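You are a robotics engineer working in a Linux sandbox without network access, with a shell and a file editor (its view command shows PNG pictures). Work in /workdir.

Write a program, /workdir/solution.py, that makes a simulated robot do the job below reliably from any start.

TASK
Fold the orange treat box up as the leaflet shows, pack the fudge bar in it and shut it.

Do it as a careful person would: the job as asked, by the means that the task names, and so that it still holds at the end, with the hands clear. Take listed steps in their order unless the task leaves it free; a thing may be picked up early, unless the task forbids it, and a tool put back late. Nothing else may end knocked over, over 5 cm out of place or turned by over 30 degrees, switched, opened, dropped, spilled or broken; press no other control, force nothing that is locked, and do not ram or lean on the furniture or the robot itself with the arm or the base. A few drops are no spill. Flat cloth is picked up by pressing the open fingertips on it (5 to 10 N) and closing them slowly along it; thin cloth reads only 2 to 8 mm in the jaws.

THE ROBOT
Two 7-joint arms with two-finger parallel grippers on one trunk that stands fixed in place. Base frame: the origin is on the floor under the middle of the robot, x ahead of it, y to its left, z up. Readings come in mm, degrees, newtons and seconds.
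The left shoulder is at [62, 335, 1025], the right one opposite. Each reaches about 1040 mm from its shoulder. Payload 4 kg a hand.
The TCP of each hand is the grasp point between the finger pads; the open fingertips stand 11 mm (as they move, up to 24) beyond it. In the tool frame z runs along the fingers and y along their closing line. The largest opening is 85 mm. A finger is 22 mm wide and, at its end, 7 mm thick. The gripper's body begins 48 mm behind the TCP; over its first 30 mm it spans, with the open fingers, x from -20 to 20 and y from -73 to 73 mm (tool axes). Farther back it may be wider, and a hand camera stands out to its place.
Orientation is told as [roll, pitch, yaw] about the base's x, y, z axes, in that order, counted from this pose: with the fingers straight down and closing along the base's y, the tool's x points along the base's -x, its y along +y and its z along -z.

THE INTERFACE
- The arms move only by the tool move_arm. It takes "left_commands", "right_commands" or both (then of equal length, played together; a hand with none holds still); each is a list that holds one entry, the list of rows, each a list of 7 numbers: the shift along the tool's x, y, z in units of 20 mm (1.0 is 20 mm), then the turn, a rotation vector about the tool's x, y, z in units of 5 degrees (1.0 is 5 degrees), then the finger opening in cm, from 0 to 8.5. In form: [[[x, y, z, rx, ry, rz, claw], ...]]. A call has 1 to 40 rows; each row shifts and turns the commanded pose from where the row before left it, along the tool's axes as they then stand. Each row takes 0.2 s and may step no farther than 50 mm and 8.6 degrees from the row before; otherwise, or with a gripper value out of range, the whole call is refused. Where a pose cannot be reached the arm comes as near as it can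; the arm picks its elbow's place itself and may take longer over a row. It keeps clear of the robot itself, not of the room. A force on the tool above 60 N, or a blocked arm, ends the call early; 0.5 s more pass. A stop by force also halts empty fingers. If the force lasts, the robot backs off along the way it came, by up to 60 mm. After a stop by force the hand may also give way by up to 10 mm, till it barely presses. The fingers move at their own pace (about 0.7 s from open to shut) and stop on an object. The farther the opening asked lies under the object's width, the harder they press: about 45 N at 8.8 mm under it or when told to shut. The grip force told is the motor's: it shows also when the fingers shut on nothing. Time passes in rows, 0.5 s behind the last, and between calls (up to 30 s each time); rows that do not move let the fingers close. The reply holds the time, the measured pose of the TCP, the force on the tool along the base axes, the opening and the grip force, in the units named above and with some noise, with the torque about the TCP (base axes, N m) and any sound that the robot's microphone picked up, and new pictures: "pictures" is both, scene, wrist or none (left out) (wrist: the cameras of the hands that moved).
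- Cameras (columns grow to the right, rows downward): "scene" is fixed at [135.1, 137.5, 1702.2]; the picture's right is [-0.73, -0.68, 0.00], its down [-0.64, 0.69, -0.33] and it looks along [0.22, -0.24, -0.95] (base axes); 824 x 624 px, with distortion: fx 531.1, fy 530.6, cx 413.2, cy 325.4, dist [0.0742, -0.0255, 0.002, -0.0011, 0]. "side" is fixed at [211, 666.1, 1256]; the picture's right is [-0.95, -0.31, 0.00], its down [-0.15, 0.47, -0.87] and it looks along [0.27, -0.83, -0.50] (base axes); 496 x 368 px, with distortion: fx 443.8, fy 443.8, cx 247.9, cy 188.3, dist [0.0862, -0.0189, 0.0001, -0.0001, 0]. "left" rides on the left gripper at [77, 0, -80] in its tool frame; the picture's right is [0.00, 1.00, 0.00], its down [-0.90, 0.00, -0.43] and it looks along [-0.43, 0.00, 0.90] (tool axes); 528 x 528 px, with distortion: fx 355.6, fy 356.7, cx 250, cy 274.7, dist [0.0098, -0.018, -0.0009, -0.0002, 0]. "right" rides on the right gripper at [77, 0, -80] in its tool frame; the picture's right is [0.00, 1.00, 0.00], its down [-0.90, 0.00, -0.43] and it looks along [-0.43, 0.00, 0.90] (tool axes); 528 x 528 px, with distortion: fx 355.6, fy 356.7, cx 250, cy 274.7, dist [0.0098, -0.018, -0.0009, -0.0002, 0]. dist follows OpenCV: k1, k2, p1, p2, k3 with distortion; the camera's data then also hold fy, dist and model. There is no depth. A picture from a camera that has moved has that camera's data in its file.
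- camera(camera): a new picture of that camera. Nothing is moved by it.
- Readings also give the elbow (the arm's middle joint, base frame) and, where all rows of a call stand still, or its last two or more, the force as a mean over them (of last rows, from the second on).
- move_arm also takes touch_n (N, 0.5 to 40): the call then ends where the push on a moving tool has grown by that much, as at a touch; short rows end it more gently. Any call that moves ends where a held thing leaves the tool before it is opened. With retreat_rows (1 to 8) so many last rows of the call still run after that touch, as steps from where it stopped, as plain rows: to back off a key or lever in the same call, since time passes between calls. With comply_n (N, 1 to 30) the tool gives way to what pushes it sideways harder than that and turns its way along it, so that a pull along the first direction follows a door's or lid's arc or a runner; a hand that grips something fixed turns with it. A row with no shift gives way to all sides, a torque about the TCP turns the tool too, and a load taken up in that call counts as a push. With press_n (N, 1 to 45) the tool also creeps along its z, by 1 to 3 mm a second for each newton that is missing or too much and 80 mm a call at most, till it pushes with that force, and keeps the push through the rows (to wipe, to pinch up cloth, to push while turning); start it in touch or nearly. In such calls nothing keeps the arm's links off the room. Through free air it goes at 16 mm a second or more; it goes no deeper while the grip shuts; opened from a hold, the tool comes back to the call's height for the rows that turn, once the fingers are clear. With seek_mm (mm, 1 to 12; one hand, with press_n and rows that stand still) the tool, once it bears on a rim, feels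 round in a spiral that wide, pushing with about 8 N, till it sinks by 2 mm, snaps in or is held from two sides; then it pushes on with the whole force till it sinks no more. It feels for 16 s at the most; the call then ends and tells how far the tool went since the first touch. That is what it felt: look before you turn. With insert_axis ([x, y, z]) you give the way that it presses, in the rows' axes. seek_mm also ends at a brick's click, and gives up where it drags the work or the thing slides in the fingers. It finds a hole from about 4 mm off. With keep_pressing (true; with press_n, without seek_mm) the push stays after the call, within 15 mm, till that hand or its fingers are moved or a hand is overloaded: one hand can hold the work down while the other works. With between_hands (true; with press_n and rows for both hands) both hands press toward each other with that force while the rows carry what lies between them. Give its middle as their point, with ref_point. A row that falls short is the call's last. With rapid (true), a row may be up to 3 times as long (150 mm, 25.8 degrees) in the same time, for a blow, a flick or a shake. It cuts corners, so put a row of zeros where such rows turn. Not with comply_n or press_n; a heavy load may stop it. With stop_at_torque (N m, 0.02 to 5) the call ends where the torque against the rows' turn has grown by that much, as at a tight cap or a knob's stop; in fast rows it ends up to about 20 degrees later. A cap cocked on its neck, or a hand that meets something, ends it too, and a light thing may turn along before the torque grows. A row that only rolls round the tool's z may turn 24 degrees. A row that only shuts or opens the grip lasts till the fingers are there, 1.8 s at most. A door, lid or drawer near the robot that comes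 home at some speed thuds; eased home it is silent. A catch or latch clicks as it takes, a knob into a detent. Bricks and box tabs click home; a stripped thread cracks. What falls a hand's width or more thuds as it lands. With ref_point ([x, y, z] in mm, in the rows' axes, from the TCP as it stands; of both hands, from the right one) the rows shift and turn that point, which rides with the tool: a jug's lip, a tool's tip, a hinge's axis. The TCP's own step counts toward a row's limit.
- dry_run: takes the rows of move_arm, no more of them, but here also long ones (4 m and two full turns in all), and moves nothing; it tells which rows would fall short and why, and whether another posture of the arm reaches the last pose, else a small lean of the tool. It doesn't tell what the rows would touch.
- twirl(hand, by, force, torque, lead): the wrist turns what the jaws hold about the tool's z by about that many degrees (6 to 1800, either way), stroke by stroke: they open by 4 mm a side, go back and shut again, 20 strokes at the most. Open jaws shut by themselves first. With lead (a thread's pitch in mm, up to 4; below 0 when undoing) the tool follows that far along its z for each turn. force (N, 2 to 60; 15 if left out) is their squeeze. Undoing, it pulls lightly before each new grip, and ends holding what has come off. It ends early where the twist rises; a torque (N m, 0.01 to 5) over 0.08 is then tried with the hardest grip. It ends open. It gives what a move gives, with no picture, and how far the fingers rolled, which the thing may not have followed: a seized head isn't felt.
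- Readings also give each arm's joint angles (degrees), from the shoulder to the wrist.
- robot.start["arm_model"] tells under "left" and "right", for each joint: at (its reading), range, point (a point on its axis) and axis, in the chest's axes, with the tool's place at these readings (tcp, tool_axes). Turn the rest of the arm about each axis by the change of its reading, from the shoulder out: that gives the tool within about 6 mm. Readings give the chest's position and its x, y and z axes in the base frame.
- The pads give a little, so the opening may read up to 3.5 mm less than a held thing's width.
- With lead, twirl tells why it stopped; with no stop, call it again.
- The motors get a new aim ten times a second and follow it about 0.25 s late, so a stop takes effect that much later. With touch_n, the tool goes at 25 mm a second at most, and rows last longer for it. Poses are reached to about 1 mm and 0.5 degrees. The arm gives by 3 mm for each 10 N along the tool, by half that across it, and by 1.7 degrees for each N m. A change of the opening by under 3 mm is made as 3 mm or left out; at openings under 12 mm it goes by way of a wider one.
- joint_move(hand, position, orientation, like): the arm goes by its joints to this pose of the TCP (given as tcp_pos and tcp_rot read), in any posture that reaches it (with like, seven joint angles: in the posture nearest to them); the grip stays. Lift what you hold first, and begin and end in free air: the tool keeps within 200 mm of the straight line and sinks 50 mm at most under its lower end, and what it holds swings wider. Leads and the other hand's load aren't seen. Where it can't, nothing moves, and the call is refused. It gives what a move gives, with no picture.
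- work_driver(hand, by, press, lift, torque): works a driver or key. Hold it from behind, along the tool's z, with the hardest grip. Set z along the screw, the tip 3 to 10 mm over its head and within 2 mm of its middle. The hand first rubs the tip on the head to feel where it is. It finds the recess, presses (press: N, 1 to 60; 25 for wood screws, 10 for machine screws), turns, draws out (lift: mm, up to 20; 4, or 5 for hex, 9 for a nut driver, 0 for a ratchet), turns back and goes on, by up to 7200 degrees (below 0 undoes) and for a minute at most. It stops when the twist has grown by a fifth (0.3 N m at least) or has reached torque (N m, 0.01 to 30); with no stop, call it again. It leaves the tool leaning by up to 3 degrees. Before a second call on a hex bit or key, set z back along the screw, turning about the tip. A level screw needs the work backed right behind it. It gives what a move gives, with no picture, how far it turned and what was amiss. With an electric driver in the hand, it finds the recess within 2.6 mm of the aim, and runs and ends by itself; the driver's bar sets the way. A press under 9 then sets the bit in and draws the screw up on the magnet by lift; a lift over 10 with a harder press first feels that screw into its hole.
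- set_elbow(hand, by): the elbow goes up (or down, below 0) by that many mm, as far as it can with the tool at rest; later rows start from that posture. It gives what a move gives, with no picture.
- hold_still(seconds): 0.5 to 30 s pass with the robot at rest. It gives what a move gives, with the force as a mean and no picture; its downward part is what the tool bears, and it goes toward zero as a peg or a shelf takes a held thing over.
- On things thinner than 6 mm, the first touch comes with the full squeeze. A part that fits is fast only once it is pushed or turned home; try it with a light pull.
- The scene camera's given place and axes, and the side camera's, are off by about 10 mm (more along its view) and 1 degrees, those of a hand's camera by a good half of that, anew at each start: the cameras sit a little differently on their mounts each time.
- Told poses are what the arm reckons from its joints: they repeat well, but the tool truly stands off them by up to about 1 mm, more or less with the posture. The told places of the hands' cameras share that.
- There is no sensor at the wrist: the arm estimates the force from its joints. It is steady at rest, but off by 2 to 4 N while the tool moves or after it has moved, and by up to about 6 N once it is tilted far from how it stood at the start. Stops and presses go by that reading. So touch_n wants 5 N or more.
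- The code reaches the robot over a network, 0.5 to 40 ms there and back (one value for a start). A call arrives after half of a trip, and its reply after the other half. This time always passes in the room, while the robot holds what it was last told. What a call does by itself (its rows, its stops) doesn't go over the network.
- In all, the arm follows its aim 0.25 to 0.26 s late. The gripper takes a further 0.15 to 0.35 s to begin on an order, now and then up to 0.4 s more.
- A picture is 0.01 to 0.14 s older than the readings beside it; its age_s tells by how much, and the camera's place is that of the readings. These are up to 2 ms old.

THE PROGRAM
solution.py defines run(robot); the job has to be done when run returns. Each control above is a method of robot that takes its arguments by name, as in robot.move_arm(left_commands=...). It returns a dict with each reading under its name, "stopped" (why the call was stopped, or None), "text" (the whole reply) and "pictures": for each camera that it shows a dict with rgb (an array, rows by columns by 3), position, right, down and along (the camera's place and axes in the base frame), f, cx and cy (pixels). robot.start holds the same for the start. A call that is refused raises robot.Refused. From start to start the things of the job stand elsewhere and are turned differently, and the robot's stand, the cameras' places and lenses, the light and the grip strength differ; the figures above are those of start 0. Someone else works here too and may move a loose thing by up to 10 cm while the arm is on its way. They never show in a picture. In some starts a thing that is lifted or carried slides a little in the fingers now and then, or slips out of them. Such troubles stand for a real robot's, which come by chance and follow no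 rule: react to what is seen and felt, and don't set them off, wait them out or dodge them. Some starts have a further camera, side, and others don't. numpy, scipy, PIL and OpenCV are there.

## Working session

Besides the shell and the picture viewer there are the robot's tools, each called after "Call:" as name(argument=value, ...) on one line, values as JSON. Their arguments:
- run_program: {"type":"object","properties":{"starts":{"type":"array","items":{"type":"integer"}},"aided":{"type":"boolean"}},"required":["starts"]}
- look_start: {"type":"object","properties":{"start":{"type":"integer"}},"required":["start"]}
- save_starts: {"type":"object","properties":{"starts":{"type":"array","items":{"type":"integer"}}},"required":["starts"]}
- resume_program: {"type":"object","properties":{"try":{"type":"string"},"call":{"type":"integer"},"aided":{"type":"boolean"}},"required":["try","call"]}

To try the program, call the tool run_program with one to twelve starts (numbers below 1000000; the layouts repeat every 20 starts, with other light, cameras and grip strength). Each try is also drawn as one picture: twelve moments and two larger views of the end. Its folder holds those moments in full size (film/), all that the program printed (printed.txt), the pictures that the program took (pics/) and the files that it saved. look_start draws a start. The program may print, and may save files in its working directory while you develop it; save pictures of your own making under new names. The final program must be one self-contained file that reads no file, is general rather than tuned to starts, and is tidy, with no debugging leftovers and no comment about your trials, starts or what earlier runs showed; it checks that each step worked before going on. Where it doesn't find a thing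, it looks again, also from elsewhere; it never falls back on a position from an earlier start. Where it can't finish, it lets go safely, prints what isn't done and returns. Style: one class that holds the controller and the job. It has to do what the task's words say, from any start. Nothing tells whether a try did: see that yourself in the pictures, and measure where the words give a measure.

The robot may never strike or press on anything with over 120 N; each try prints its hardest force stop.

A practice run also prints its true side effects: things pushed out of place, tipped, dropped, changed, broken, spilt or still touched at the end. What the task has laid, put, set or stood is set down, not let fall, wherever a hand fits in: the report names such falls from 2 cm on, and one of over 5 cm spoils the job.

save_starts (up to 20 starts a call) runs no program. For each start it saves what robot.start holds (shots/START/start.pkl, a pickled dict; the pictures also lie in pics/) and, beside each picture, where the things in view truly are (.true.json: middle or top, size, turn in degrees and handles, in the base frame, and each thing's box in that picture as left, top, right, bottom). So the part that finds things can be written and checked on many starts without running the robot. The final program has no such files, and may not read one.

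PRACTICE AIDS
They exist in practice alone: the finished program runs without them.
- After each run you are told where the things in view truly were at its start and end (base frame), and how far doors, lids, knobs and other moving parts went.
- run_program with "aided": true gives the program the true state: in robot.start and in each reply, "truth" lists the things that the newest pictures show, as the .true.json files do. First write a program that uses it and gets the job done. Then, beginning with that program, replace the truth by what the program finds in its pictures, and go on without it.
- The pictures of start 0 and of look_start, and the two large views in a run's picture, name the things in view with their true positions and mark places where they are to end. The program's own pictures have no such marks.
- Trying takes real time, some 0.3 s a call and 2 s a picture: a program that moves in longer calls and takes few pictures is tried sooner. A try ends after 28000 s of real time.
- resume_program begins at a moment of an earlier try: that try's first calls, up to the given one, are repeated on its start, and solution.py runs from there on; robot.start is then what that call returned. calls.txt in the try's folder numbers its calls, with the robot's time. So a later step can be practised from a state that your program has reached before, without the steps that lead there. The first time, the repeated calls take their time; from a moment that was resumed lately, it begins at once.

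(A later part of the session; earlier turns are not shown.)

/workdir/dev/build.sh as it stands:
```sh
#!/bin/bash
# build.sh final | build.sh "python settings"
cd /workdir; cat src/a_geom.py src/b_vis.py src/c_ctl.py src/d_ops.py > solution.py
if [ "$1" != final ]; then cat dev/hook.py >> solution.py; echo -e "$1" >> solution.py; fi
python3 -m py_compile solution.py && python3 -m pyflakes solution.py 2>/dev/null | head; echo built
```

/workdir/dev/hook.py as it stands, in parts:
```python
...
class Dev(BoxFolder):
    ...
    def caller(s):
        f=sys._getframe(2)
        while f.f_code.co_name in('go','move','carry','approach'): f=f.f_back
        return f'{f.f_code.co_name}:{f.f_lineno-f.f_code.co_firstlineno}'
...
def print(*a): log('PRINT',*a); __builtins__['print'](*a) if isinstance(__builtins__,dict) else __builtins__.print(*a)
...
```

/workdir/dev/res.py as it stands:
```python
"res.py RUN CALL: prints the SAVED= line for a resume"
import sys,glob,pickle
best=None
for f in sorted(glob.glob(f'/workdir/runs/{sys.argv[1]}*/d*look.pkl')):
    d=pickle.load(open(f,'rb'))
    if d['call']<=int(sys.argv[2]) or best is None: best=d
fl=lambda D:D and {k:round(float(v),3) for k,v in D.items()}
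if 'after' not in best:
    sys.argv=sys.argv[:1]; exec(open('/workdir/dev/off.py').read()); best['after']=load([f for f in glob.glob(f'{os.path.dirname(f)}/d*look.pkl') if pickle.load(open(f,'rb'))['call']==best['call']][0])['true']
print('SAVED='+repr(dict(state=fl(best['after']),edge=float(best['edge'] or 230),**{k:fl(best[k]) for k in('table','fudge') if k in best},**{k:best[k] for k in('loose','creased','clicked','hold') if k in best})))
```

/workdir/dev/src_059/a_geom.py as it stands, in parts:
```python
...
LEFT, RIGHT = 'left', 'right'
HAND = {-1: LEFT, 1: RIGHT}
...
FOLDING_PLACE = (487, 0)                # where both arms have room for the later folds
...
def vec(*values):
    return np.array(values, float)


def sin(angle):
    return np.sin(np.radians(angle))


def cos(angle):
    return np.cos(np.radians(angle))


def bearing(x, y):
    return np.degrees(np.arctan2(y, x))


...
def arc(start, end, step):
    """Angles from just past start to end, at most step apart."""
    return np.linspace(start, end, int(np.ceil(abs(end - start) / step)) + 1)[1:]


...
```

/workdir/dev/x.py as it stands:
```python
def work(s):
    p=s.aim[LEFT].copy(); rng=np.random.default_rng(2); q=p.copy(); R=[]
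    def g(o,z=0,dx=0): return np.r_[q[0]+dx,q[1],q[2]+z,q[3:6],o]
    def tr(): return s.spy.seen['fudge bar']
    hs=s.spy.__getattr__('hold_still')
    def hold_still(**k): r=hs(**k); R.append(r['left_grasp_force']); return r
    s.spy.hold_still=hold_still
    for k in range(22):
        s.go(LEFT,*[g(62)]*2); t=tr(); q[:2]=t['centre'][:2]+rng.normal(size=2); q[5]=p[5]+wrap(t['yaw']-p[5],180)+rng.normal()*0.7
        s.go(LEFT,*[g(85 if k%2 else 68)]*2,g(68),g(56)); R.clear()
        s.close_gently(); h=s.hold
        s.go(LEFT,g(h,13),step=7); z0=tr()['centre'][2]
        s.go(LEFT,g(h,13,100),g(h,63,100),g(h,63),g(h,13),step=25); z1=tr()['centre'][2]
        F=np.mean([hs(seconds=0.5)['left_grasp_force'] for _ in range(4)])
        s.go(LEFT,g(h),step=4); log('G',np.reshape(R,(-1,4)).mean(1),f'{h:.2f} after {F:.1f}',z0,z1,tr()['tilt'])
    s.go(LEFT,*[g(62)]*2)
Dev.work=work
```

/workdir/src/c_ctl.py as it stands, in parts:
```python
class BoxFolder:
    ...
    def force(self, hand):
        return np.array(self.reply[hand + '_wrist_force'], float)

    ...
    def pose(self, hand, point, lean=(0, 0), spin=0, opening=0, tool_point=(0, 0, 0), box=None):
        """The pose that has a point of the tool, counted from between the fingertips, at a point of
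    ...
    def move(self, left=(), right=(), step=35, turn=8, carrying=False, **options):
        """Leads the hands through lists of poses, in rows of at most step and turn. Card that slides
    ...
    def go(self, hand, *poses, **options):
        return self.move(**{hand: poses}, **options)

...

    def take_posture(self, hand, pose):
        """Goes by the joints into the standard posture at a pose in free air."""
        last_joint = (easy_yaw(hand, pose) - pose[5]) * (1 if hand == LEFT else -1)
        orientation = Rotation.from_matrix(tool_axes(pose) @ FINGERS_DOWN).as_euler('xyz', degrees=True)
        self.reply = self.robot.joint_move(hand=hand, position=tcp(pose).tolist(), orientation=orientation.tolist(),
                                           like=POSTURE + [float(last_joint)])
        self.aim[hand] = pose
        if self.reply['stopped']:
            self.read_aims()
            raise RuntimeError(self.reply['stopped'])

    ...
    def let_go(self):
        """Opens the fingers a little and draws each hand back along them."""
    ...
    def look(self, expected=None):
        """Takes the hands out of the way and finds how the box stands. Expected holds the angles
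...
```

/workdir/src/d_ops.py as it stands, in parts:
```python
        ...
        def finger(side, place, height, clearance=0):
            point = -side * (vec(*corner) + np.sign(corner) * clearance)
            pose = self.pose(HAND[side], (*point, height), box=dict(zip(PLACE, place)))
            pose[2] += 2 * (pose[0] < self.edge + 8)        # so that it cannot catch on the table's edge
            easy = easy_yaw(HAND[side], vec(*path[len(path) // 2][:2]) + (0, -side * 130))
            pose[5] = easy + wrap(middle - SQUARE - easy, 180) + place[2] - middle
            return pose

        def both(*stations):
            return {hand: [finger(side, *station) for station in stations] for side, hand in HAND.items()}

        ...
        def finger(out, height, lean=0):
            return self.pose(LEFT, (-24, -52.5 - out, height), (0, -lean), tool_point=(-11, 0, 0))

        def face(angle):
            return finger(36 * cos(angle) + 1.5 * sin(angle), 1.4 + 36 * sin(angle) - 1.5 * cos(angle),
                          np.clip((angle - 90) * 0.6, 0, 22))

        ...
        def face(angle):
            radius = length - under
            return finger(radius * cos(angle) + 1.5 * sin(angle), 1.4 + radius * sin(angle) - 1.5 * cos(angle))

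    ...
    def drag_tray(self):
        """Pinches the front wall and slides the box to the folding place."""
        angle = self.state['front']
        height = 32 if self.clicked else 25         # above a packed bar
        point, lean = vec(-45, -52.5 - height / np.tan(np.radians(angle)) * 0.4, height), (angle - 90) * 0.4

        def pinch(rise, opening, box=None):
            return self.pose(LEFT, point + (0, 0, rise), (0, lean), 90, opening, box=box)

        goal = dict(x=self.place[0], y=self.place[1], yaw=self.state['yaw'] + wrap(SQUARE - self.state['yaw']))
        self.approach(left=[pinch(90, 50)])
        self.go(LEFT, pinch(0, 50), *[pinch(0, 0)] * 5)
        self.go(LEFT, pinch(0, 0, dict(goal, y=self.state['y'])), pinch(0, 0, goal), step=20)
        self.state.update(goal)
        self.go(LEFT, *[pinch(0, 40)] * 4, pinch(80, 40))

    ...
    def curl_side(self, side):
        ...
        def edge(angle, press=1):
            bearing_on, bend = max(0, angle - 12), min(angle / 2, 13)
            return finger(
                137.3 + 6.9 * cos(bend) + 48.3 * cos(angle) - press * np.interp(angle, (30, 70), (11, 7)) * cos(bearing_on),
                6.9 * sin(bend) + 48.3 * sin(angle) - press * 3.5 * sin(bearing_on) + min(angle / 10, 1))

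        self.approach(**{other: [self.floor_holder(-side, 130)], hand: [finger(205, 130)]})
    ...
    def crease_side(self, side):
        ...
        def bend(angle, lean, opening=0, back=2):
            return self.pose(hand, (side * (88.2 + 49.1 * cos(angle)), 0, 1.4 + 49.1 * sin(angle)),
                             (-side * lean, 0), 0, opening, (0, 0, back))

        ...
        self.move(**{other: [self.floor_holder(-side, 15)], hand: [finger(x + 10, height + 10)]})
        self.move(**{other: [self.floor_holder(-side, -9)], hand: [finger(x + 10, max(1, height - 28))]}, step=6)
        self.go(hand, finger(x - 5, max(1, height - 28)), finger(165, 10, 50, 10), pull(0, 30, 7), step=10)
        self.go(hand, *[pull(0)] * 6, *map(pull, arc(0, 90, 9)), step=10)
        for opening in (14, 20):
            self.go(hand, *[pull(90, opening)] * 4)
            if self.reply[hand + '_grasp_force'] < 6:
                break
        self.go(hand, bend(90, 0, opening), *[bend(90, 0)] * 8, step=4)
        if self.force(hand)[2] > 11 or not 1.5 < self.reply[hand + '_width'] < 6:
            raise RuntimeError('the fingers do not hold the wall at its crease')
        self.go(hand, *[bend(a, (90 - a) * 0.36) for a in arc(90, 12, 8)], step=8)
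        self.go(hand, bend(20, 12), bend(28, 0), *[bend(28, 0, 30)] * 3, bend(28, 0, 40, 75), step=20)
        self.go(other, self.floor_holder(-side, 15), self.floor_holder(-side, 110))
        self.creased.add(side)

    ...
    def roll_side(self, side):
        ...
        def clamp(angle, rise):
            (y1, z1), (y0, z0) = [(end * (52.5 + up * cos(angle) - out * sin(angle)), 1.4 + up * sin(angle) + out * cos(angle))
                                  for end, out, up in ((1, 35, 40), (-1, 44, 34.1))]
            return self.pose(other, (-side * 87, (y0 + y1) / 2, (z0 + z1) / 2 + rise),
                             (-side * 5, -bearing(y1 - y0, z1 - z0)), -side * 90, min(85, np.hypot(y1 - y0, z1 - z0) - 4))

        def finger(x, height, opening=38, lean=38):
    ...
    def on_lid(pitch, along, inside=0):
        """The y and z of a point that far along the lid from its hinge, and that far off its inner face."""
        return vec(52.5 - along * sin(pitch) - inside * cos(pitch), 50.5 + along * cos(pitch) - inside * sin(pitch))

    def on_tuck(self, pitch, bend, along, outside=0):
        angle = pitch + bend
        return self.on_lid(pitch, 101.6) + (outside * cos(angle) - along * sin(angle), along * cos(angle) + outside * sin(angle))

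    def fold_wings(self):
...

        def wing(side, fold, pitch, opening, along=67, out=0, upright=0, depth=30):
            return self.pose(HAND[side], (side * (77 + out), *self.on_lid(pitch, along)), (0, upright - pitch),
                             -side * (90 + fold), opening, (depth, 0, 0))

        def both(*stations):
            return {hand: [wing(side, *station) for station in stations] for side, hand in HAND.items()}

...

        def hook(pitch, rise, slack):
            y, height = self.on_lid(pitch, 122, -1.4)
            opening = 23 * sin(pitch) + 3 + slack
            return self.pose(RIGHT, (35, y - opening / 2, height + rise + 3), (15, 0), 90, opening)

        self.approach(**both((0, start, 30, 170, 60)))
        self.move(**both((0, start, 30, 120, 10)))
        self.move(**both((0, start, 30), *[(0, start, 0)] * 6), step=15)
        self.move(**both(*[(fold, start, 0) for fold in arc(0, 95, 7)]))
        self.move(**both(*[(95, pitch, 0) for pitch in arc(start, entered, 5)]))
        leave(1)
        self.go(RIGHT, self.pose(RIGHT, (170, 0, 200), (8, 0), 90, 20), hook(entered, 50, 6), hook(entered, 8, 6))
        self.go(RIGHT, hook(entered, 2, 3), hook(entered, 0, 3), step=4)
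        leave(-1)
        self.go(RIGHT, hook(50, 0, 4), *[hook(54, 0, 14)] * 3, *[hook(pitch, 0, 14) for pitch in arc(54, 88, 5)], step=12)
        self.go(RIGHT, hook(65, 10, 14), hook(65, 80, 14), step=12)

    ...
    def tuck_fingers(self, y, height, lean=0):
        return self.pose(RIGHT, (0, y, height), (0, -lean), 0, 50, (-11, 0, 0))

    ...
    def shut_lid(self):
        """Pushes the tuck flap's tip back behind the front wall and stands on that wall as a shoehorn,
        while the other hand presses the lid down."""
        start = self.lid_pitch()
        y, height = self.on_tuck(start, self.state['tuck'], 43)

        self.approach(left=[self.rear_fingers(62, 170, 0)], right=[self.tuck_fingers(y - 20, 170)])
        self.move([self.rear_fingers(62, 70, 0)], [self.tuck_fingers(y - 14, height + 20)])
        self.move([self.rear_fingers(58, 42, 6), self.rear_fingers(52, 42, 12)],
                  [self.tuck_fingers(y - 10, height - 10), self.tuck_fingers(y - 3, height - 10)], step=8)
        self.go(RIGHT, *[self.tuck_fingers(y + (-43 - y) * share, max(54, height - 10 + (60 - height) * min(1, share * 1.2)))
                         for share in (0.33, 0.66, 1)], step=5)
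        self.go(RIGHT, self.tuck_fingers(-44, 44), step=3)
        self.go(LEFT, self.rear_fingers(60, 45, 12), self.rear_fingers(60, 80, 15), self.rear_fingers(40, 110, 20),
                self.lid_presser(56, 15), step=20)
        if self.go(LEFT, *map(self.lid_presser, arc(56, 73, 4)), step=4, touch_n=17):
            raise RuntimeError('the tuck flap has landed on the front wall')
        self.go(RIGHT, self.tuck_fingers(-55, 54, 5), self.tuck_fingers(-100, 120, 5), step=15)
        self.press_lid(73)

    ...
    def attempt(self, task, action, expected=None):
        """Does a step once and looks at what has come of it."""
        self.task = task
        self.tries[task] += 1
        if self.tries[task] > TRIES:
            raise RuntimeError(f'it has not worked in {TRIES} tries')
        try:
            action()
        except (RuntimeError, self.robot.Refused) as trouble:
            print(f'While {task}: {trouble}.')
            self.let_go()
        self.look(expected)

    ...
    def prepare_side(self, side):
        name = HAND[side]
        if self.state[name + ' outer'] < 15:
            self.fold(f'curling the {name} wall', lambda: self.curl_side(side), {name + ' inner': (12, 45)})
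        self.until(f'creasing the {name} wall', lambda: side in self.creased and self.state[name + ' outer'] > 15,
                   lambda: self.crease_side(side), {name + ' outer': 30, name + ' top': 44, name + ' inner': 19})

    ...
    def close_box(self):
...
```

```bash
cd /workdir && cat dev/x.sh; dev/L "LOOK" 076_start28 150 | sed -n 12,24p
```

```text
#!/bin/bash
# x.sh RUN CALL : build with dev/x.py as the experiment, resuming there
cd /workdir; dev/build.sh "$(python3 dev/res.py $1 $2)" >/dev/null; cat dev/x.py >> solution.py; python3 -m py_compile solution.py && echo built
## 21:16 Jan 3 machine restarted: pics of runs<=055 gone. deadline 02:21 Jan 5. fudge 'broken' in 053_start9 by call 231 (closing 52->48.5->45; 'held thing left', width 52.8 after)
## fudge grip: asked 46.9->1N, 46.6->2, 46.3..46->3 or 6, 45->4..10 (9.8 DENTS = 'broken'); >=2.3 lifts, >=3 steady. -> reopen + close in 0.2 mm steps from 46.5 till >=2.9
LOOK 176 t440 [folding the right ears in] TRUE 489 -0 -89 t0 F=53 B=47 rfe=88 rbe=82 ERR [-0.1 -0.8 -0.6] q0.93
LOOK 194 t484 [folding the left ears in] TRUE 489 -0 -89 t0 F=58 B=59 lfe=88 lbe=90 ERR [ 0. -0.4 -0.6] q0.95
LOOK 209 t523 [curling the right wall] TRUE 489 0 -89 t0 rI=48 ERR [-0.5 -0.2 -0.7] q0.96
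LOOK 229 t576 [creasing the right wall] TRUE 489 10 -90 t0 rO=26 rT=18 rI=33 ERR [-0.1 -0.4 0.1] rT+12 rI-11 q0.93
LOOK 244 t612 [curling the left wall] TRUE 489 10 -90 t0 lI=46 ERR [-0.3 -0.3 0.1] rT+15 rI-15 q0.93
LOOK 262 t659 [creasing the left wall] TRUE 489 10 -90 t0 lO=31 lT=48 lI=19 ERR [ 0.1 -0.4 -0.1] rT+12 rI-11 q0.94
LOOK 285 t718 [locking the right wall] TRUE 484 2 -88 t0 F=83 B=84 lfe=79 lbe=82 rO=52 rT=28 rI=74 ERR [-0.3 -0.5 -0.4] F-14 B-20 q0.93
LOOK 303 t770 [creasing the right wall] TRUE 484 1 -89 t0 F=67 B=62 rO=28 rT=51 rI=12 ERR [ 0.5 -0.5 0.2] q0.93
LOOK 327 t826 [locking the right wall] TRUE 483 1 -88 t0 F=86 B=84 rbe=89 rO=89 rT=92 rI=87 ERR [-0.1 -1. -0.2] q0.97
LOOK 347 t885 [locking the left wall] TRUE 483 2 -88 t0 F=89 B=88 lfe=89 lbe=89 lO=89 lT=92 lI=87 ERR [-0. -0.6 -0.3] q0.92
LOOK 386 t946 [packing the fudge bar] TRUE 483 2 -88 t0 ERR [-0.4 -0.7 -0.3] q0.94
LOOK 407 t995 [folding the wings in] TRUE 483 1 -88 t0 lid=62 lw=88 rw=88 ERR [-1.5 -0.4 -0. ] q0.96
LOOK 421 t1035 [creasing the tuck flap] TRUE 485 2 -88 t0 lid=66 tk=22 ERR [-1. -0. -0.] q0.94
```

```bash
cd /workdir && awk '$1=="." && $2>=210 && $2<=260' runs/076_start28/log.txt | grep crease_side | sed -E 's/  +/ /g' | cut -c1-220; grep -hE "^LOOK.*creasing the (left|right)" runs/07[16]_start*/log.txt runs/059_start*/log.txt | sed -E 's/ERR.*//; s/LOOK [0-9]+ t[0-9]+ \[creasing the //; s/ wall\] TRUE//' | paste - - | cut -c1-160
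```

```text
. 210 crease_side:16 L R | 
. 211 crease_side:16 L R | 
. 214 crease_side:17 L R | 
. 215 crease_side:18 L e[0 1 16] F[-6 -9 32] R | 
. 216 crease_side:19 l e[0 0 16] F[-6 -9 32] R | 
. 217 crease_side:20 l e[1 1 16] F[-4 -8 32] R e[2 0 -4] F[ 2 4 -10] w3/38 | 
. 218 crease_side:22 l e[1 1 16] F[-4 -8 31] R w14/1 | 
. 220 crease_side:25 L e[1 2 16] F[-5 -8 34] R w4/4 | 
. 220 crease_side:25 l e[1 2 16] F[-5 -8 34] R w4/4 | 
. 222 crease_side:28 L e[1 2 16] F[-5 -7 34] R e[-4 0 1] F[-7 2 0] w3/38 | 
. 222 crease_side:28 l e[1 2 16] F[-5 -7 34] R e[-4 0 1] F[-7 2 0] w3/38 | 
. 223 crease_side:29 l e[2 2 16] F[-3 -6 34] R | 
. 224 crease_side:30 L | 
. 245 crease_side:16 L R | 
. 246 crease_side:16 L R | 
. 249 crease_side:17 L R | 
. 250 crease_side:18 L R e[0 0 15] F[7 -5 31] | 
. 251 crease_side:19 L r e[0 0 15] F[6 -5 30] | 
. 252 crease_side:20 L w3/38 r e[0 1 15] F[5 -4 31] | 
. 253 crease_side:22 L r e[0 1 15] F[6 -4 30] | 
. 254 crease_side:25 L w3/38 r e[0 1 15] F[5 -4 30] | 
. 255 crease_side:28 L e[-2 0 3] F[-1 0 6] w3/38 r e[0 1 15] F[5 -4 29] | 
. 256 crease_side:29 L r e[0 1 15] F[6 -4 30] | 
. 257 crease_side:30 R | 
right 492 1 -91 t0 rO=31 rT=49 rI=20 	left 492 1 -91 t0 lO=30 lT=48 lI=19 
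right 491 -1 -91 t0 rO=29 rT=44 rI=18 	left 492 0 -91 t0 lO=28 lT=37 lI=19 
right 491 1 -90 t0 rO=30 rT=47 rI=20 	left 490 0 -90 t0 lO=31 lT=48 lI=19 
right 493 2 -90 t0 rO=29 rT=36 rI=22 	left 494 2 -90 t0 lO=29 lT=40 lI=20 
right 491 -1 -90 t0 rO=31 rT=47 rI=19 	left 491 -1 -90 t0 lO=30 lT=40 lI=18 
right 491 1 -90 t0 rO=32 rT=47 rI=19 	left 491 1 -90 t0 lO=31 lT=47 lI=17 
right 492 0 -90 t0 rO=31 rT=45 rI=20 	left 493 0 -91 t0 lO=30 lT=47 lI=20 
right 491 0 -90 t0 rO=29 rT=43 rI=14 	left 491 1 -90 t0 lO=30 lT=47 lI=18 
right 491 0 -90 t0 rO=30 rT=47 rI=19 	left 492 0 -91 t0 lO=32 lT=47 lI=19 
right 490 -0 -90 t0 rO=29 rT=45 rI=20 	left 491 -1 -90 t0 lO=29 lT=40 lI=18 
right 491 1 -90 t0 rO=31 rT=47 rI=20 	left 492 1 -90 t0 lO=29 lT=44 lI=18 
right 489 10 -90 t0 rO=26 rT=18 rI=33 	left 489 10 -90 t0 lO=31 lT=48 lI=19 
right 484 1 -89 t0 F=67 B=62 rO=28 rT=51 rI=12 	right 490 0 -90 t0 rO=31 rT=47 rI=19 
left 490 1 -90 t0 lO=29 lT=47 lI=21 	right 487 -4 -90 t0 F=66 B=65 rO=28 rT=52 rI=3 
right 492 2 -90 t0 rO=30 rT=44 rI=20 	left 492 1 -90 t0 lO=29 lT=38 lI=19 
right 490 -2 -90 t0 rO=32 rT=48 rI=18 	left 491 -3 -90 t0 lO=30 lT=47 lI=15 
right 491 0 -90 t0 rO=30 rT=47 rI=20 	left 491 0 -90 t0 lO=30 lT=48 lI=18 
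right 491 -0 -90 t0 rO=29 rT=42 rI=19 	left 491 0 -90 t0 lO=30 lT=46 lI=20 
right 492 0 -90 t0 rO=30 rT=48 rI=20 	left 492 0 -90 t0 lO=30 lT=48 lI=19 
```

```bash
cd /workdir && sed -n '216,224p' runs/076_start28/calls.txt | cut -c1-260; for d in runs/07[16]_start* runs/059_start*; do awk '$1=="." {k=$2" "$3; if (k==p && $2>0) printf "%s; ", k; p=k}' $d/log.txt; echo " $d"; done
```

```text
216 539.8 s move_arm
217 543.6 s move_arm
218 546.1 s move_arm
219 548.1 s move_arm
220 551.0 s move_arm
221 552.5 s move_arm
222 555.0 s move_arm
223 559.0 s move_arm
224 560.3 s move_arm
95 break_front_crease:10;  runs/071_start17
 runs/071_start18
256 roll_side:37; 256 roll_side:37;  runs/071_start19
275 roll_side:37;  runs/071_start20
272 close_gently:5; 313 close_gently:5;  runs/071_start21
 runs/071_start22
387 shut_lid:17;  runs/076_start23
381 crease_tuck:10;  runs/076_start24
 runs/076_start25
229 roll_side:37;  runs/076_start26
260 roll_side:37;  runs/076_start27
220 crease_side:25; 222 crease_side:28;  runs/076_start28
46 pick_fudge:22; 51 set_fudge_down:6; 379 crease_tuck:10;  runs/059_start11
253 roll_side:32;  runs/059_start13
92 break_front_crease:9; 266 roll_side:32;  runs/059_start14
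250 roll_side:32; 271 roll_side:32;  runs/059_start15
46 pick_fudge:22;  runs/059_start16
250 roll_side:32; 290 roll_side:32; 290 roll_side:32; 290 roll_side:32;  runs/059_start9
```

```bash
cd /workdir && cat dev/res.py; cat > dev/x.py <<'EOF'
LIVE=True
def work(s):
    s.place=FOLDING_PLACE
    s.look({})
    s.prepare_side(1)
Dev.work=work
EOF
dev/x.sh 076_start28 209
```

```text
"res.py RUN CALL: prints the SAVED= line for a resume"
import sys,glob,pickle
best=None
for f in sorted(glob.glob(f'/workdir/runs/{sys.argv[1]}*/d*look.pkl')):
    d=pickle.load(open(f,'rb'))
    if d['call']<=int(sys.argv[2]) or best is None: best=d
fl=lambda D:D and {k:round(float(v),3) for k,v in D.items()}
if 'after' not in best:
    sys.argv=sys.argv[:1]; exec(open('/workdir/dev/off.py').read()); best['after']=load([f for f in glob.glob(f'{os.path.dirname(f)}/d*look.pkl') if pickle.load(open(f,'rb'))['call']==best['call']][0])['true']
print('SAVED='+repr(dict(state=fl(best['after']),edge=float(best['edge'] or 230),**{k:fl(best[k]) for k in('table','fudge') if k in best},**{k:best[k] for k in('loose','creased','clicked','hold') if k in best})))
built
```

Call:
resume_program(try="076_start28", call=209, aided=true)

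```text
start 28: the program ran to its end; ended at 575 s after 23 calls; force stops 0; side effects: none; picture: runs/077_start28/film.png
truly, at the start (base frame, mm): orange treat box middle [435.0, -151.0, 741.0], turned 148.0 degrees; fudge bar middle [403.0, 123.0, 751.0], turned 153.0 degrees; orange treat box inside top [433.0, -155.0, 743.0], turned 148.0 degrees; orange treat box left back ear middle [485.0, -273.0, 741.0], turned to 0.0 degrees (shut 90.0, open 0.0); orange treat box left lid wing middle [432.0, -332.0, 741.0], turned to 0.0 degrees (shut 90.0, open 0.0); orange treat box left inner wall middle [577.0, -241.0, 741.0], turned to 0.0 degrees (shut 90.0, open 0.0); orange treat box left wall top middle [554.0, -227.0, 741.0], turned to 0.0 degrees (shut 90.0, open 0.0); orange treat box left outer wall middle [530.0, -212.0, 741.0], turned to -0.0 degrees (shut 90.0, open 0.0); orange treat box back wall middle [394.0, -216.0, 741.0], turned to -0.0 degrees (shut 90.0, open 0.0); orange treat box lid middle [353.0, -280.0, 741.0], turned to -0.0 degrees (shut 90.0, open 0.0); orange treat box left front ear middle [566.0, -145.0, 741.0], turned to -0.0 degrees (shut 90.0, open 0.0); orange treat box right front ear middle [384.0, -30.0, 741.0], turned to -0.0 degrees (shut 90.0, open 0.0); orange treat box tuck flap middle [315.0, -341.0, 741.0], turned to -0.0 degrees (shut 90.0, open 0.0); orange treat box front wall middle [476.0, -86.0, 741.0], turned to 0.0 degrees (shut 90.0, open 0.0); orange treat box right outer wall middle [339.0, -91.0, 741.0], turned to -0.0 degrees (shut 90.0, open 0.0); orange treat box right wall top middle [316.0, -76.0, 741.0], turned to -0.0 degrees (shut 90.0, open 0.0)
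truly, at the end (base frame, mm): orange treat box middle [489.0, 0.0, 741.0], turned -90.0 degrees; fudge bar middle [380.0, 216.0, 751.0], turned 90.0 degrees; orange treat box inside top [493.0, 0.0, 743.0], turned -90.0 degrees; orange treat box right inner wall middle [490.0, -130.0, 796.0], turned to 20.2 degrees (shut 90.0, open 0.0); orange treat box left lid wing middle [593.0, 95.0, 828.0], turned to 0.1 degrees (shut 90.0, open 0.0); orange treat box right lid wing middle [594.0, -94.0, 828.0], turned to 0.2 degrees (shut 90.0, open 0.0); orange treat box tuck flap middle [630.0, 1.0, 888.0], turned to 1.3 degrees (shut 90.0, open 0.0); orange treat box right wall top middle [490.0, -132.0, 769.0], turned to 47.0 degrees (shut 90.0, open 0.0); orange treat box right front ear middle [444.0, -86.0, 773.0], turned to 88.0 degrees (shut 90.0, open 0.0); orange treat box left front ear middle [443.0, 86.0, 773.0], turned to 87.5 degrees (shut 90.0, open 0.0); orange treat box right back ear middle [535.0, -88.0, 773.0], turned to 81.7 degrees (shut 90.0, open 0.0); orange treat box left back ear middle [533.0, 85.0, 773.0], turned to 89.8 degrees (shut 90.0, open 0.0); orange treat box lid middle [593.0, 1.0, 827.0], turned to -0.5 degrees (shut 90.0, open 0.0); orange treat box right outer wall middle [490.0, -110.0, 753.0], turned to 28.9 degrees (shut 90.0, open 0.0); orange treat box left wall top middle [488.0, 141.0, 742.0], turned to 0.6 degrees (shut 90.0, open 0.0); orange treat box left outer wall middle [488.0, 113.0, 742.0], turned to 0.0 degrees (shut 90.0, open 0.0)
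truly, parts that move: orange treat box left back ear turns from 90 (shut) to 0 (open) degrees: 0 at the start, -1.4 to 170.3 on the way, 89.8 at the end; orange treat box left lid wing turns from 90 (shut) to 0 (open) degrees: 0 at the start, 0 to 0.1 on the way, 0.1 at the end; orange treat box left inner wall turns from 90 (shut) to 0 (open) degrees: 0 at the start, 0 to 0 on the way, 0 at the end; orange treat box left wall top turns from 90 (shut) to 0 (open) degrees: 0 at the start, 0 to 0.6 on the way, 0.6 at the end; orange treat box left outer wall turns from 90 (shut) to 0 (open) degrees: -0 at the start, -0.1 to 2.2 on the way, 0 at the end; orange treat box back wall turns from 90 (shut) to 0 (open) degrees: -0 at the start, -0 to 135.4 on the way, 59 at the end; orange treat box lid turns from 90 (shut) to 0 (open) degrees: -0 at the start, -0.5 to 11.3 on the way, -0.5 at the end; orange treat box left front ear turns from 90 (shut) to 0 (open) degrees: -0 at the start, -4.7 to 172 on the way, 87.5 at the end
The box is folded, packed and shut.
```

```bash
cd /workdir && cp -r src dev/src_076 && awk 'length>120 {print FILENAME":"FNR": "length}' src/*.py; grep -hE "crease_side:25" runs/07[16]_start*/log.txt runs/059_start*/log.txt | grep -oE " w[0-9]+/[0-9]+" | sort | uniq -c; python3 -m pycodestyle --max-line-length=120 src/d_ops.py 2>&1 | head -3; python3 -m flake8 --version; python3 -m pylint --version
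```

```text
src/d_ops.py:336: 124
src/d_ops.py:396: 127
src/d_ops.py:399: 122
src/d_ops.py:477: 129
src/d_ops.py:509: 122
src/d_ops.py:548: 125
      1  w3/10
      1  w3/16
      1  w3/2
      2  w3/27
      2  w3/29
      2  w3/31
      3  w3/33
      2  w3/34
      6  w3/35
      3  w3/36
      2  w3/37
      5  w3/38
      6  w3/39
      1  w3/6
      2  w4/4
python3.13: No module named pycodestyle
python3.13: No module named flake8
python3.13: No module named pylint
```

```bash
cd /workdir && python3 - <<'EOF'
p='src/d_ops.py'; s=open(p).read()
def rep(a,b):
    global s
    assert s.count(a)==1,(s.count(a),a)
    s=s.replace(a,b)
rep('''            bearing_on, bend = max(0, angle - 12), min(angle / 2, 13)
            return finger(
                137.3 + 6.9 * cos(bend) + 48.3 * cos(angle) - press * np.interp(angle, (30, 70), (11, 7)) * cos(bearing_on),
                6.9 * sin(bend) + 48.3 * sin(angle) - press * 3.5 * sin(bearing_on) + min(angle / 10, 1))
''','''            push, bend, depth = max(0, angle - 12), min(angle / 2, 13), np.interp(angle, (30, 70), (11, 7))
            return finger(137.3 + 6.9 * cos(bend) + 48.3 * cos(angle) - press * depth * cos(push),
                          6.9 * sin(bend) + 48.3 * sin(angle) - press * 3.5 * sin(push) + min(angle / 10, 1))
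''')
rep('''        self.go(hand, bend(90, 0, opening), *[bend(90, 0)] * 8, step=4)
        if self.force(hand)[2] > 11 or not 1.5 < self.reply[hand + '_width'] < 6:
            raise RuntimeError('the fingers do not hold the wall at its crease')
''','''        self.go(hand, bend(90, 0, opening), *[bend(90, 0)] * 8, step=4)
        self.check_pinch(hand)
        if self.force(hand)[2] > 11:
            raise RuntimeError('the fingers do not hold the wall at its crease')
''')
rep('''            (y1, z1), (y0, z0) = [(end * (52.5 + up * cos(angle) - out * sin(angle)), 1.4 + up * sin(angle) + out * cos(angle))
                                  for end, out, up in ((1, 35, 40), (-1, 44, 34.1))]
            return self.pose(other, (-side * 87, (y0 + y1) / 2, (z0 + z1) / 2 + rise),
                             (-side * 5, -bearing(y1 - y0, z1 - z0)), -side * 90, min(85, np.hypot(y1 - y0, z1 - z0) - 4))
''','''            back, front = (vec(-side * 87, end * (52.5 + up * cos(angle) - out * sin(angle)),
                               1.4 + up * sin(angle) + out * cos(angle) + rise)
                           for end, out, up in ((1, 35, 40), (-1, 44, 34.1)))
            return self.pose(other, (back + front) / 2, (-side * 5, -bearing(*(back - front)[1:])), -side * 90,
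                             min(85, np.linalg.norm(back - front) - 4))
''')
rep('''        angle = pitch + bend
        return self.on_lid(pitch, 101.6) + (outside * cos(angle) - along * sin(angle), along * cos(angle) + outside * sin(angle))
''','''        """The y and z of a point that far along the tuck flap, and that far off its outer face."""
        angle = pitch + bend
        return self.on_lid(pitch, 101.6) + along * vec(-sin(angle), cos(angle)) + outside * vec(cos(angle), sin(angle))
''')
rep('''        self.go(RIGHT, hook(50, 0, 4), *[hook(54, 0, 14)] * 3, *[hook(pitch, 0, 14) for pitch in arc(54, 88, 5)], step=12)
''','''        self.go(RIGHT, hook(50, 0, 4), *[hook(pitch, 0, 14) for pitch in (54, 54, 54, *arc(54, 88, 5))], step=12)
''')
rep('''        self.go(RIGHT, *[self.tuck_fingers(y + (-43 - y) * share, max(54, height - 10 + (60 - height) * min(1, share * 1.2)))
                         for share in (0.33, 0.66, 1)], step=5)
''','''        self.go(RIGHT, *[self.tuck_fingers(y + (-43 - y) * back, max(54, height - 10 + (60 - height) * down))
                         for back, down in ((0.33, 0.4), (0.66, 0.8), (1, 1))], step=5)
''')
rep('''        except (RuntimeError, self.robot.Refused) as trouble:
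            self.let_go()
            print(f'Not done''','''        except Exception as trouble:
            self.let_go()
            print(f'Not done''')
rep('''        def wing(side, fold, pitch, opening, along=67, out=0, upright=0, depth=30):
            return self.pose(''','''        def wing(side, fold, pitch, opening, along=67, out=0, upright=0, depth=30):
            fold = max(fold, min(self.state[HAND[side] + ' wing'], 60))
            return self.pose(''')
rep('''        self.move(**both((0, start, 30), *[(0, start, 0)] * 6), step=15)
''','''        self.move(**both((0, start, 30), *[(0, start, 0)] * 6), step=15)
        self.check_pinch(LEFT, RIGHT)
''')
rep('''        self.go(LEFT, pinch(0, 50), *[pinch(0, 0)] * 5)
''','''        self.go(LEFT, pinch(0, 50), *[pinch(0, 0)] * 5)
        self.check_pinch(LEFT, widest=20)
''')
open(p,'w').write(s)
p='src/c_ctl.py'; s=open(p).read()
rep('''    def take_posture(self''','''    def check_pinch(self, *hands, widest=6):
        """Waits till the shut fingers press firmly, and makes sure that there is card between them."""
        for hand in hands:
            for _ in range(3):
                if self.reply[hand + '_grasp_force'] < 20:
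                    self.go(hand, *[self.aim[hand]] * 2)
            if not 1.5 < self.reply[hand + '_width'] < widest:
                raise RuntimeError('the fingers have missed the card')

    def take_posture(self''')
open(p,'w').write(s)
EOF
grep -hE "drag_tray:11|fold_wings:2[3-4]" runs/07[16]_start*/log.txt runs/059_start*/log.txt | sed -E 's/^\. [0-9]+ //; s/ (e|F)\[[^]]*\]//g' | sort | uniq -c | sort -k2 | cut -c1-80 | paste - - - | cut -c1-200; dev/L "LOOK.*(packing|wings|tuck|shutting)" 076_start26 100
```

```text
      1 drag_tray:11 L w3/27  | 	      1 drag_tray:11 L w3/29  | 	      1 drag_tray:11 L w3/31  | 
      2 drag_tray:11 L w3/33  | 	      4 drag_tray:11 L w3/35  | 	      3 drag_tray:11 L w3/36  | 
      1 drag_tray:11 L w3/37  | 	      2 drag_tray:11 L w3/38  | 	      3 drag_tray:11 L w3/39  | 
      1 fold_wings:23 L w3/27 R w3/27  | 	      1 fold_wings:23 L w3/30 R w3/28  | 	      1 fold_wings:23 L w3/31 R w3/30  | 
      2 fold_wings:23 L w3/33 R w3/33  | 	      1 fold_wings:23 L w3/35 R w3/34  | 	      3 fold_wings:23 L w3/35 R w3/35  | 
      2 fold_wings:23 L w3/35 R w3/36  | 	      1 fold_wings:23 L w3/37 R w3/36  | 	      2 fold_wings:23 L w3/37 R w3/38  | 
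      2 fold_wings:23 L w3/38 R w3/38  | 	      2 fold_wings:23 L w3/39 R w3/38  | 	      1 fold_wings:24 L w3/26 R w3/26  | 
      1 fold_wings:24 L w3/29 R w3/29  | 	      1 fold_wings:24 L w3/30 R w3/31  | 	      1 fold_wings:24 L w3/33 R w3/32  | 
      1 fold_wings:24 L w3/33 R w3/33  | 	      1 fold_wings:24 L w3/35 R w3/34  | 	      3 fold_wings:24 L w3/35 R w3/35  | 
      1 fold_wings:24 L w3/35 R w3/36  | 	      1 fold_wings:24 L w3/36 R w3/36  | 	      1 fold_wings:24 L w3/36 R w3/37  | 
      1 fold_wings:24 L w3/37 R w3/37  | 	      2 fold_wings:24 L w3/38 R w3/37  | 	      1 fold_wings:24 L w3/38 R w3/38  | 
      1 fold_wings:24 L w3/38 R w3/39  | 	      1 fold_wings:24 L w3/39 R w3/39  | 	
/workdir/runs/076_start26
LOOK 298 t767 [packing the fudge bar] TRUE 490 -3 -90 t0 ERR [ 0.5 -0.3 -0.4] q0.94
LOOK 319 t816 [folding the wings in] TRUE 490 -3 -91 t0 lid=58 lw=88 rw=88 ERR [-1.2 -0.6 -0.1] q0.9
LOOK 333 t857 [creasing the tuck flap] TRUE 492 -3 -91 t0 lid=65 tk=22 ERR [-1. -0.2 -0.4] q0.94
LOOK 353 t909 [shutting the lid] TRUE 491 -2 -91 t0 lid=92 tk=88 ERR [-0.3 -0.4 -0.3] rw-12 q0.95
```

```bash
cd /workdir && cat >> dev/hook.py <<'EOF'
FAULTS=[]
_move=Dev.move
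def _faulty(s,left=(),right=(),**k):
    f=sys._getframe(1)
    while f.f_code.co_name in('go','move','carry','approach','_faulty'): f=f.f_back
    tag=f'{f.f_code.co_name}:{f.f_lineno-f.f_code.co_firstlineno}'
    r=_move(s,left,right,**k)
    if FAULTS and FAULTS[0]==tag: FAULTS.pop(0); raise RuntimeError('INJECTED '+tag)
    return r
Dev.move=_faulty
EOF
sed -i "s/while f.f_code.co_name in('go','move','carry','approach'): f=f.f_back/while f.f_code.co_name in('go','move','carry','approach','_faulty'): f=f.f_back/" dev/hook.py
cat > dev/tags <<'EOF'
#!/bin/bash
awk -v f="$1" '$0 ~ "^    def "f"\\(" {n=0; on=1; next} on && /^    (def|@|# --)/ {on=0} on {n++; if ($0 ~ /self\.(go|move|carry|approach)\(/) print n": "substr($0,9,100)}' /workdir/src/d_ops.py
EOF
chmod +x dev/tags; for f in fold_wings crease_tuck shut_lid; do dev/tags $f; done
```

```text
13:     self.go(HAND[side], *[wing(side, 95, entered, 20)] * 4, wing(side, 95, entered, 20, 96, 0, 5, 33
14:     self.go(HAND[side], wing(side, 90, entered, 20, 96, 70, 12, 33),
22: self.approach(**both((0, start, 30, 170, 60)))
23: self.move(**both((0, start, 30, 120, 10)))
24: self.move(**both((0, start, 30), *[(0, start, 0)] * 6), step=15)
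26: self.move(**both(*[(fold, start, 0) for fold in arc(0, 95, 7)]))
27: self.move(**both(*[(95, pitch, 0) for pitch in arc(start, entered, 5)]))
29: self.go(RIGHT, self.pose(RIGHT, (170, 0, 200), (8, 0), 90, 20), hook(entered, 50, 6), hook(entered, 
30: self.go(RIGHT, hook(entered, 2, 3), hook(entered, 0, 3), step=4)
32: self.go(RIGHT, hook(50, 0, 4), *[hook(pitch, 0, 14) for pitch in (54, 54, 54, *arc(54, 88, 5))], ste
33: self.go(RIGHT, hook(65, 10, 14), hook(65, 80, 14), step=12)
4: self.approach(left=[self.rear_fingers(44, 170)], right=[self.tuck_fingers(-100, 190)])
5: self.move([self.rear_fingers(44, 70)], [self.tuck_fingers(y, height + 15)])
6: self.move([self.rear_fingers(44, 47)],
8: self.go(RIGHT, *[self.tuck_fingers(-54 - 23 * cos(a) - sin(a), 52 - 23 * sin(a) + cos(a))
10: self.go(RIGHT, self.tuck_fingers(-85, 35), self.tuck_fingers(-105, 45), self.tuck_fingers(-125, 90),
11: self.go(LEFT, self.rear_fingers(44, 70), step=10)
6: self.approach(left=[self.rear_fingers(62, 170, 0)], right=[self.tuck_fingers(y - 20, 170)])
7: self.move([self.rear_fingers(62, 70, 0)], [self.tuck_fingers(y - 14, height + 20)])
8: self.move([self.rear_fingers(58, 42, 6), self.rear_fingers(52, 42, 12)],
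10: self.go(RIGHT, *[self.tuck_fingers(y + (-43 - y) * back, max(54, height - 10 + (60 - height) * down)
12: self.go(RIGHT, self.tuck_fingers(-44, 44), step=3)
13: self.go(LEFT, self.rear_fingers(60, 45, 12), self.rear_fingers(60, 80, 15), self.rear_fingers(40, 11
15: if self.go(LEFT, *map(self.lid_presser, arc(56, 73, 4)), step=4, touch_n=17):
17: self.go(RIGHT, self.tuck_fingers(-55, 54, 5), self.tuck_fingers(-100, 120, 5), step=15)
```

```bash
cd /workdir && cat > dev/x.py <<'EOF'
LIVE=True
FAULTS[:]=['fold_wings:26','fold_wings:27','shut_lid:10','shut_lid:12']
def work(s):
    s.place=FOLDING_PLACE
    s.look({})
    s.close_box()
Dev.work=work
EOF
dev/x.sh 076_start26 298
```

```text
built
```

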